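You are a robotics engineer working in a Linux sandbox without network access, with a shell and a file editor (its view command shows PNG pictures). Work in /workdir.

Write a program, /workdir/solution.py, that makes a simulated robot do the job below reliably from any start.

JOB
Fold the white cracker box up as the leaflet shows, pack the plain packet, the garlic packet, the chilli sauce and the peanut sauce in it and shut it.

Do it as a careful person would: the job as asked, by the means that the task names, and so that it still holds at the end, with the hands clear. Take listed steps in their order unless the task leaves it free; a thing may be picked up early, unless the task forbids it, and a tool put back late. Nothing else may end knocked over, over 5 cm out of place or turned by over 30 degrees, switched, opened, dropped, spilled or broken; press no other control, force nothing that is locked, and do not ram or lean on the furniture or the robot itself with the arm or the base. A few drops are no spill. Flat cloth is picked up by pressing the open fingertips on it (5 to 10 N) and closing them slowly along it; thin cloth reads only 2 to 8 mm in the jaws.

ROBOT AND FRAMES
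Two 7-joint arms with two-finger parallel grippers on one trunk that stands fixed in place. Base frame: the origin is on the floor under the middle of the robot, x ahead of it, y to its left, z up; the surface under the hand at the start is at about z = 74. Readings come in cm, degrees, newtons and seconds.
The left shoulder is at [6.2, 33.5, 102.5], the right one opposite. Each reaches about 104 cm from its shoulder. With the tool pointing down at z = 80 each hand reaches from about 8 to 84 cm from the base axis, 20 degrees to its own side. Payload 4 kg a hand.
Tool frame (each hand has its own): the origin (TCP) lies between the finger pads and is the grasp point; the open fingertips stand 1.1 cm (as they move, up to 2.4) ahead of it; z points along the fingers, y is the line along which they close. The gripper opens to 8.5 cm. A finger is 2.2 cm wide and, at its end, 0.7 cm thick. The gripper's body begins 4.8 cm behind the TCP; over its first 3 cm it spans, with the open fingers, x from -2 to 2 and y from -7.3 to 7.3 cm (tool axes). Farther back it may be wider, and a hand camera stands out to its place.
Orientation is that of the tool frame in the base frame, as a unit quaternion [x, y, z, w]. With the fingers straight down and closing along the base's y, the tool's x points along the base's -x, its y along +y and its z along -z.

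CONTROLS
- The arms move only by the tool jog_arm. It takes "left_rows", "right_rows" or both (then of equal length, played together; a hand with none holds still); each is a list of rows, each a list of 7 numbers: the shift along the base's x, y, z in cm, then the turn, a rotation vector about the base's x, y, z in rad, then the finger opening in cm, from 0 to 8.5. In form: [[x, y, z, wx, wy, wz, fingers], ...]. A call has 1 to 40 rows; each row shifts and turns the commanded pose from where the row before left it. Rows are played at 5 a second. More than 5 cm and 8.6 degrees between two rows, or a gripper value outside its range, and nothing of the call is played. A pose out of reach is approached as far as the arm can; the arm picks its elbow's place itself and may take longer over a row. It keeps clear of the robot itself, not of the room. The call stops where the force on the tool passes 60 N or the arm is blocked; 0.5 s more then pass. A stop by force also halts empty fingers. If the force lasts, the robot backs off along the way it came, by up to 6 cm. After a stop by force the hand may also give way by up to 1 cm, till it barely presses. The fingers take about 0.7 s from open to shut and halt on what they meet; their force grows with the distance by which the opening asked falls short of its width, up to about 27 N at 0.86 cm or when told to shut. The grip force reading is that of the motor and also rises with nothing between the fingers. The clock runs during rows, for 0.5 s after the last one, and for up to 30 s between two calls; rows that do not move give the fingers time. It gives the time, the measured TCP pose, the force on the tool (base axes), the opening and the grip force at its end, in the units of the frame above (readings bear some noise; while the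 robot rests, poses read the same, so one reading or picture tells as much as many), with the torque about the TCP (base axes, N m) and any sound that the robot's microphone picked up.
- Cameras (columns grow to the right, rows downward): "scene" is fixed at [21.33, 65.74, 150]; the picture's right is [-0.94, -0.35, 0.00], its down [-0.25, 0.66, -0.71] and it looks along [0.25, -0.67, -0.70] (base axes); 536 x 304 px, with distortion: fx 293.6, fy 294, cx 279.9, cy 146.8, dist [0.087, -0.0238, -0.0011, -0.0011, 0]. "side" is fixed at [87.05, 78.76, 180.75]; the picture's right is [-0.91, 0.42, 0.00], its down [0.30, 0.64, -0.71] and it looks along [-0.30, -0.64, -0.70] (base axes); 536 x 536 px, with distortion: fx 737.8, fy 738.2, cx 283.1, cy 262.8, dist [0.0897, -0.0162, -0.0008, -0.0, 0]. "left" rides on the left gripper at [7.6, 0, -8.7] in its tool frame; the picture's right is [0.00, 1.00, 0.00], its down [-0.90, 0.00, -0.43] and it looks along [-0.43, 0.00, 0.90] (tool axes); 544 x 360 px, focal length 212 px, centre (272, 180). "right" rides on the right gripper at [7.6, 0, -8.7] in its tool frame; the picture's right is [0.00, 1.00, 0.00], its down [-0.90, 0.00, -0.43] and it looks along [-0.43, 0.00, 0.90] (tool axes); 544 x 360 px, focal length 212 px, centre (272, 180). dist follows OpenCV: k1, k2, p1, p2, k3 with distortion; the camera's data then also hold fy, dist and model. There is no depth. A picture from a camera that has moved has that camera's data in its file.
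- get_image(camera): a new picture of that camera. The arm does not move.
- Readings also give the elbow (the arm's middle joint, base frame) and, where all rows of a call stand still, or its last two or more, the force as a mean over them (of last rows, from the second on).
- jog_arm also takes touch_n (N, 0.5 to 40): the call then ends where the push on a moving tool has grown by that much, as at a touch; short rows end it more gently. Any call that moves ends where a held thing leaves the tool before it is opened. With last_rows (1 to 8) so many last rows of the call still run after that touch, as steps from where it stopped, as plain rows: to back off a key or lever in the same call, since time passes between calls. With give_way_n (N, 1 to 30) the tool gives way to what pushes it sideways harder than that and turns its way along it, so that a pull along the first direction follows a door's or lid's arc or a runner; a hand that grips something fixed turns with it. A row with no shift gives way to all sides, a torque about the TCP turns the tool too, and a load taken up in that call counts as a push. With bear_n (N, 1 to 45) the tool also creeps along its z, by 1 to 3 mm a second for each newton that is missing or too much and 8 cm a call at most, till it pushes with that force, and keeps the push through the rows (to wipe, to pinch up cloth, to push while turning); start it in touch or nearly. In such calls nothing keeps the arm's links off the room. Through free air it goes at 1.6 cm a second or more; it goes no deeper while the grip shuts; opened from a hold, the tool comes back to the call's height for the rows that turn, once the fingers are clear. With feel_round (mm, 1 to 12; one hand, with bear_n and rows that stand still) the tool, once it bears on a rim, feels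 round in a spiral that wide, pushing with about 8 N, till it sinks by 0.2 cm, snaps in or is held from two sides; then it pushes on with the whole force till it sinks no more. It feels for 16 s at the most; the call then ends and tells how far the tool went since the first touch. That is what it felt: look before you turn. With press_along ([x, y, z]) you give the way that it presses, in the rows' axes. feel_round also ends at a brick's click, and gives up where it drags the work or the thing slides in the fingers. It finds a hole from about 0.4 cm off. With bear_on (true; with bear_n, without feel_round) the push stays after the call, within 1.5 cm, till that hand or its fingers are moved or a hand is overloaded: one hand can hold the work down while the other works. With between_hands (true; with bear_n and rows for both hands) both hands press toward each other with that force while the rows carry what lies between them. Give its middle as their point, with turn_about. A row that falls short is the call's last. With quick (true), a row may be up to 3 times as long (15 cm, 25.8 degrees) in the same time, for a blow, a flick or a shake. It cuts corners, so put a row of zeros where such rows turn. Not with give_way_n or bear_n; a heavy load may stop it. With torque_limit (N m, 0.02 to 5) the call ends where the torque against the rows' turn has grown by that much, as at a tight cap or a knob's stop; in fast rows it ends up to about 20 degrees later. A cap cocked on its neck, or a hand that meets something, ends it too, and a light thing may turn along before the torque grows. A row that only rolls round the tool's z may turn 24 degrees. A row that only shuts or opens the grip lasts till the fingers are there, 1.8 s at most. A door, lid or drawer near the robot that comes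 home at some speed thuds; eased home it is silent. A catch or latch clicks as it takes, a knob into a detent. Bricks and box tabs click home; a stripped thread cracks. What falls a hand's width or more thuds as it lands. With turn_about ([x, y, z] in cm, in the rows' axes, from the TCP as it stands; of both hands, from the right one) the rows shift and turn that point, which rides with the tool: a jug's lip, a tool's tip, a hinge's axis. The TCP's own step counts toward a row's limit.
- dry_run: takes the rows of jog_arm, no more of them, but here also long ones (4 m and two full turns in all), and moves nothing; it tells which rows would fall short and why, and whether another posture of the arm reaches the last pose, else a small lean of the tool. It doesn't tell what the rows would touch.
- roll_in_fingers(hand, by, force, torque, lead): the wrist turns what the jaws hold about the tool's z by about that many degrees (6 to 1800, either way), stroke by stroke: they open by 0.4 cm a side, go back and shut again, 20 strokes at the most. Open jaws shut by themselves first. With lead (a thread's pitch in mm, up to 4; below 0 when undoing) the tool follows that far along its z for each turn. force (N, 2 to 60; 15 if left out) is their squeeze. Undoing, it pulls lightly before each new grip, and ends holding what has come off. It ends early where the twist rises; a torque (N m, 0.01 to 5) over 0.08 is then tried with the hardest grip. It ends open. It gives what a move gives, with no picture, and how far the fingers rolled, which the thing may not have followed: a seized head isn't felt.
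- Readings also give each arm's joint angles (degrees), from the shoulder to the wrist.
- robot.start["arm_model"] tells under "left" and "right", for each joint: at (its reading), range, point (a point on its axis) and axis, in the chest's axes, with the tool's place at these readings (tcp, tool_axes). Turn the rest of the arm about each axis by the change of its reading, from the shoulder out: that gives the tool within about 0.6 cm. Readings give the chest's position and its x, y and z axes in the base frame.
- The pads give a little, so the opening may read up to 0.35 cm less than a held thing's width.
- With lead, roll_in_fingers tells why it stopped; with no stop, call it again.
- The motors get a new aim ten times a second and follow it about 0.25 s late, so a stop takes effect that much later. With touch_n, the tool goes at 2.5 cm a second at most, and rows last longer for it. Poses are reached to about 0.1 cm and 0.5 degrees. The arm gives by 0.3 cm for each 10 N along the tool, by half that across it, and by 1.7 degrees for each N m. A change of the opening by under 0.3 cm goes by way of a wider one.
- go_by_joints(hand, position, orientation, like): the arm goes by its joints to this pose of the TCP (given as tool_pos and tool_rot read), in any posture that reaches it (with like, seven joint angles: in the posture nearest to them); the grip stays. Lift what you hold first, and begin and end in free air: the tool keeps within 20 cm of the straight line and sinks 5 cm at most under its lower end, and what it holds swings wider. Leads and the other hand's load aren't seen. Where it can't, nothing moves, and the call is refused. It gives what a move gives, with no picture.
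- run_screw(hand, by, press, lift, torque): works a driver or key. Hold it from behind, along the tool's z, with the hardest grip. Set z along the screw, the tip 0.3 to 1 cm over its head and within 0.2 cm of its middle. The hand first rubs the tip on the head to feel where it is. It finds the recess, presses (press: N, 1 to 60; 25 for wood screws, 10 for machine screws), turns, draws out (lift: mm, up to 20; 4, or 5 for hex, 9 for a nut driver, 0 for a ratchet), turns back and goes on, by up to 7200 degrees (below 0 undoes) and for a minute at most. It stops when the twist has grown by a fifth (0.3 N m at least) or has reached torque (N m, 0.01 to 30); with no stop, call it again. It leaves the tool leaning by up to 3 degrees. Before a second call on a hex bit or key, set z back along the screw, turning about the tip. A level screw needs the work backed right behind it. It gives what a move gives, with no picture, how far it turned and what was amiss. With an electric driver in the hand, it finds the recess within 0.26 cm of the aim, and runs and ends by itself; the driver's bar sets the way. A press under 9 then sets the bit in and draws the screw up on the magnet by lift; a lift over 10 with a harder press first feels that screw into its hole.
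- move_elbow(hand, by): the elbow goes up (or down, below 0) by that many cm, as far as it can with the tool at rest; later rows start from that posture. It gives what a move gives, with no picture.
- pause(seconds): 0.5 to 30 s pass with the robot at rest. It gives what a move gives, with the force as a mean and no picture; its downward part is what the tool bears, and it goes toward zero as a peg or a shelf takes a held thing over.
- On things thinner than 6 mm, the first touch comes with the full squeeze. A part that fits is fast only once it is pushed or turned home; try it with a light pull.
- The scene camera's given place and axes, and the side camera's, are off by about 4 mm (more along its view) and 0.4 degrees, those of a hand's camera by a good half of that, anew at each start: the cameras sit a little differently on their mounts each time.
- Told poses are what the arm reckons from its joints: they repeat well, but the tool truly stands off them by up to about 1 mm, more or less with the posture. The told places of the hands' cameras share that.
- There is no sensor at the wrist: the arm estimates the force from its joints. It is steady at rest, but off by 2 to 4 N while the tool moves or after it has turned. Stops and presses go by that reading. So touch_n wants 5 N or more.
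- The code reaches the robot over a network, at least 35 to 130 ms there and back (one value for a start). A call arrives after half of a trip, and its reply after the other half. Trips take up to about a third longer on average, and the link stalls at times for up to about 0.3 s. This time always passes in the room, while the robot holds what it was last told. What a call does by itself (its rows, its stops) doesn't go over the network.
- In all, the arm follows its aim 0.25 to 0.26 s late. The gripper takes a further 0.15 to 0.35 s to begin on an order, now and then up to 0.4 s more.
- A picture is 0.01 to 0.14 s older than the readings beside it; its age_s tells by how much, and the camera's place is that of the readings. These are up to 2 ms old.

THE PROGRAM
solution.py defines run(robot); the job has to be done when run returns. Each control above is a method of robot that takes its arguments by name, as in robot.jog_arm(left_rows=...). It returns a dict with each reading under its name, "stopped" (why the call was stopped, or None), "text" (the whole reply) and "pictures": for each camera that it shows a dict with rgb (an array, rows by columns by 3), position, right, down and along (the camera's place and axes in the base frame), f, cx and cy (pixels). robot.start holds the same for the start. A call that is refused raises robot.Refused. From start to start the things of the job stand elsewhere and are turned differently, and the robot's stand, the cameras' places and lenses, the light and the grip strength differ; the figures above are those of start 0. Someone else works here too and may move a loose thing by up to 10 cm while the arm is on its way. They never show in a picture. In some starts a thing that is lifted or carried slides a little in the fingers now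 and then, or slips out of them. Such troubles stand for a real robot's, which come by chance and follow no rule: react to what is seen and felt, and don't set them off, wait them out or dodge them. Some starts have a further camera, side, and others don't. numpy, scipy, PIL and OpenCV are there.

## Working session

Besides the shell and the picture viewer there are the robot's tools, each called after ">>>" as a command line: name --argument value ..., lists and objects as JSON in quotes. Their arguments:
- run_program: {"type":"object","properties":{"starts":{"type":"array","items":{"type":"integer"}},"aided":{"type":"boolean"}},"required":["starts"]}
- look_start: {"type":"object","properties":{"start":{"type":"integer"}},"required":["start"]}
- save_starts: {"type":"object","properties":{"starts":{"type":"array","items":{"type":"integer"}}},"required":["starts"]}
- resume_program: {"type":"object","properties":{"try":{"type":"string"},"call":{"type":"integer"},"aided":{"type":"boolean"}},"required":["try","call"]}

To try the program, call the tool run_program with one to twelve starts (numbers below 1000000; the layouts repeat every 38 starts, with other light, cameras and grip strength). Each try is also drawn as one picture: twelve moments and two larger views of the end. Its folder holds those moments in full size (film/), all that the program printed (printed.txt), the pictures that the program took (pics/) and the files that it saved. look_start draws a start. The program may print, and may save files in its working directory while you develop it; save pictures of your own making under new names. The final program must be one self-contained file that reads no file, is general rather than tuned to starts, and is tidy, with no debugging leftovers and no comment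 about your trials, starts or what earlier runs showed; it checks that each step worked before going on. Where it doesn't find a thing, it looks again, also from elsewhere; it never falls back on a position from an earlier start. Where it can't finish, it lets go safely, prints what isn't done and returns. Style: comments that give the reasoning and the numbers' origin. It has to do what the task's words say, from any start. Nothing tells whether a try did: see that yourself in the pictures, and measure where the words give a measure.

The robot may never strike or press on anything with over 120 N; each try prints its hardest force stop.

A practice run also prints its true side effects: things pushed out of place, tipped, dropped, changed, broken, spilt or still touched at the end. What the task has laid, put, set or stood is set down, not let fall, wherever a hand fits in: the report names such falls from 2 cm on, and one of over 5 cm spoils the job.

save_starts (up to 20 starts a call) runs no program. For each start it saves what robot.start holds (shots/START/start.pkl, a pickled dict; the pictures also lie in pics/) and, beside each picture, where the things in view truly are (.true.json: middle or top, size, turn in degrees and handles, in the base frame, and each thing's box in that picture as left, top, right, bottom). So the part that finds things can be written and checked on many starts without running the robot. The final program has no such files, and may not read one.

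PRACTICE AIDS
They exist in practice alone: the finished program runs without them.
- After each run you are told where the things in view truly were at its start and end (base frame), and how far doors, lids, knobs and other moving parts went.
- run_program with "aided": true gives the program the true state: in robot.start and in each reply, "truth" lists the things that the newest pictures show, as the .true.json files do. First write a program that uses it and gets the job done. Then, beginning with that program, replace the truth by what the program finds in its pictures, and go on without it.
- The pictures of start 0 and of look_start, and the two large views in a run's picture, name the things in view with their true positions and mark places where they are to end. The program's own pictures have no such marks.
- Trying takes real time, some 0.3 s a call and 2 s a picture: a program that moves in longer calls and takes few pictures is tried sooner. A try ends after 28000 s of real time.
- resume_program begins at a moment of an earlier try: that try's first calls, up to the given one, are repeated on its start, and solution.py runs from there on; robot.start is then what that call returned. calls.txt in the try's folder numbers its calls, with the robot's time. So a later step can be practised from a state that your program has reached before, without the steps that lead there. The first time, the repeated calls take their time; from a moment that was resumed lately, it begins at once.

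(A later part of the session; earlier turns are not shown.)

```bash
cd /workdir && md5sum solution.py final_c.py runs/115_start3833/solution.py && python3 - <<'E'
import cv2,numpy as np,glob
def mos(ims,out,cols):
    while len(ims)%cols: ims.append(np.zeros_like(ims[0]))
    cv2.imwrite(out,np.vstack([np.hstack(ims[i:i+cols]) for i in range(0,len(ims),cols)]))
def get(f,t,s=0.55):
    im=cv2.resize(cv2.imread(f),None,fx=s,fy=s,interpolation=cv2.INTER_AREA); cv2.putText(im,t,(4,15),0,0.5,(0,255,255),2); return im
ims=[]
for d in sorted(glob.glob('runs/115_*')):
    p=sorted(glob.glob(d+'/pics/*.png'))
    ims+=[get(p[-2],d[-4:]+' before'),get(p[-1],d[-4:]+' end')]
mos(ims,'/tmp/m1.png',6)
p=sorted(glob.glob('runs/115_start4198/pics/*.png'))
mos([get(f,f.split('/')[-1][:-4],0.65) for f in p[-18:-2]],'/tmp/m2.png',4)
E
```

```text
6f9b6a673cee40827c770f25fafce99a  solution.py
6f9b6a673cee40827c770f25fafce99a  final_c.py
6f9b6a673cee40827c770f25fafce99a  runs/115_start3833/solution.py
```

View /tmp/m1.png

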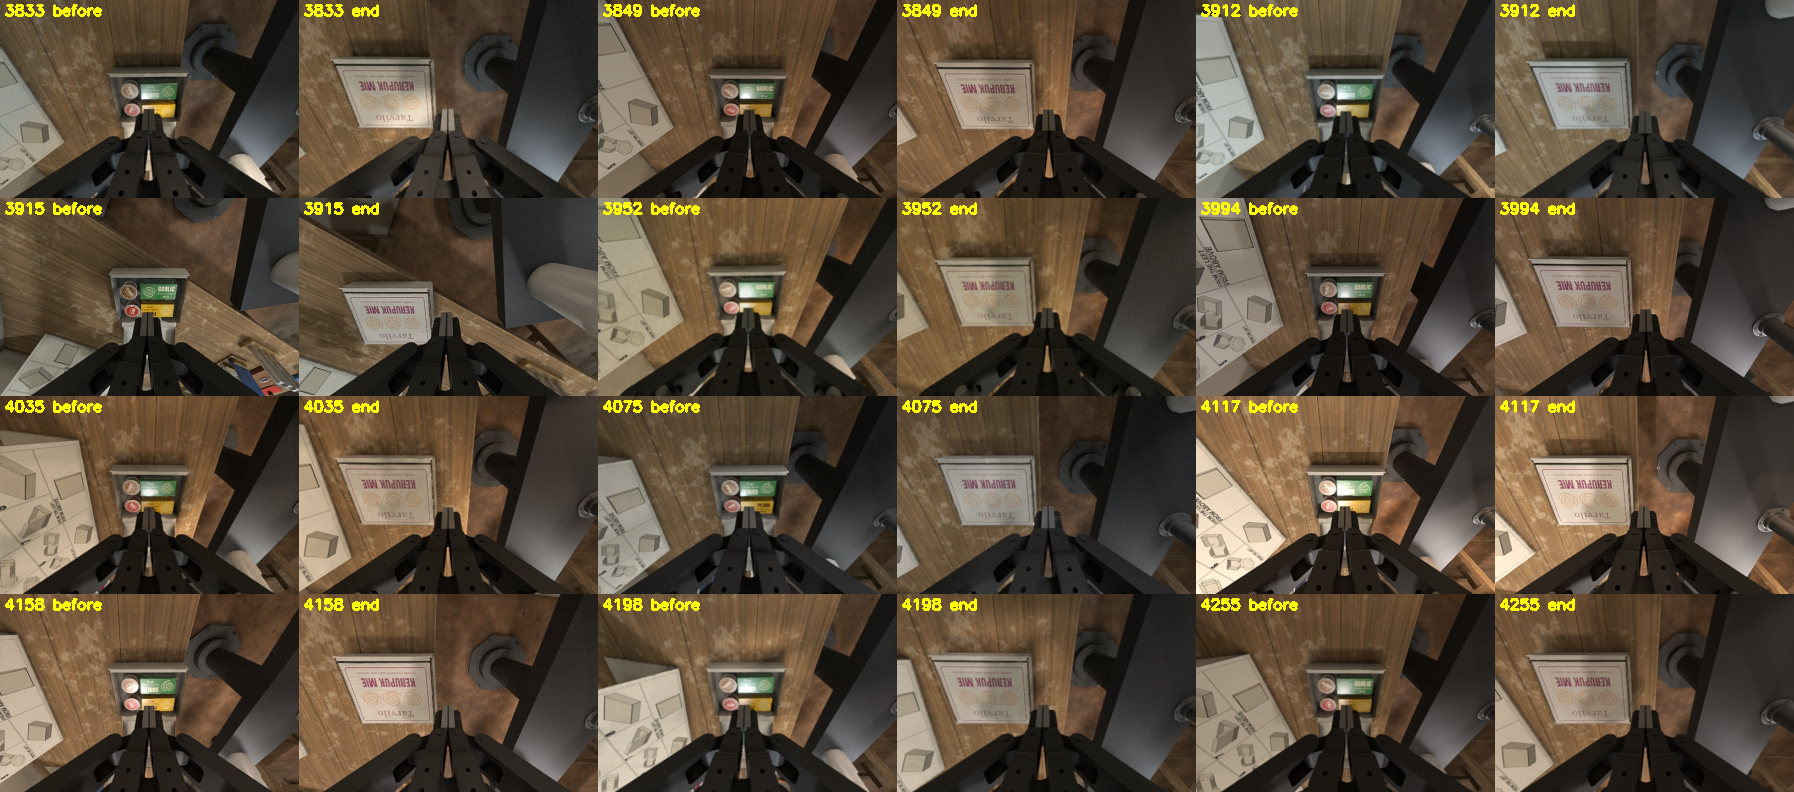

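View /tmp/m2.png

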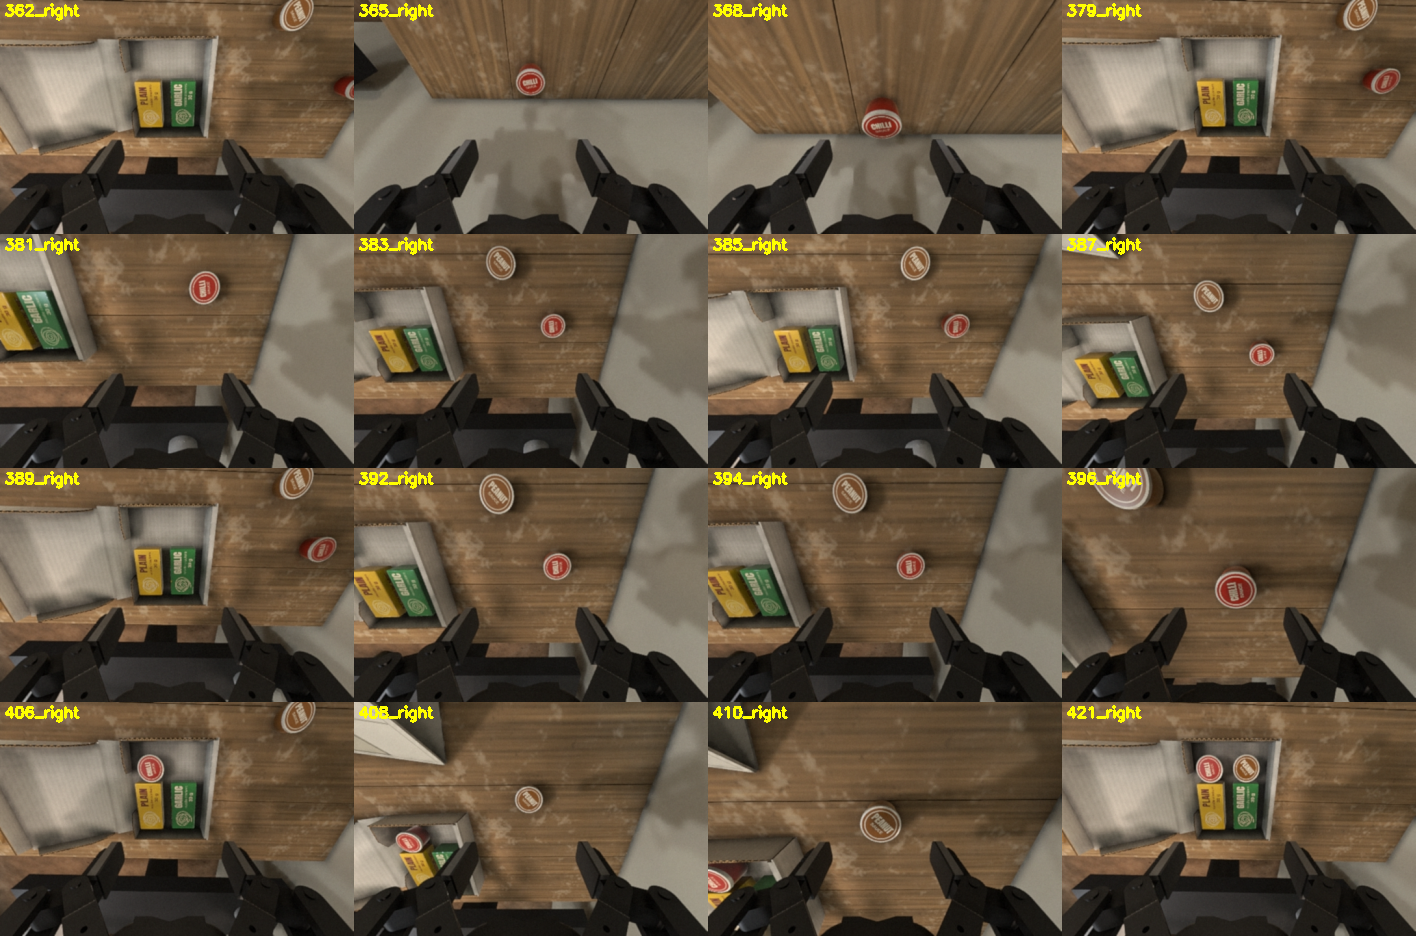

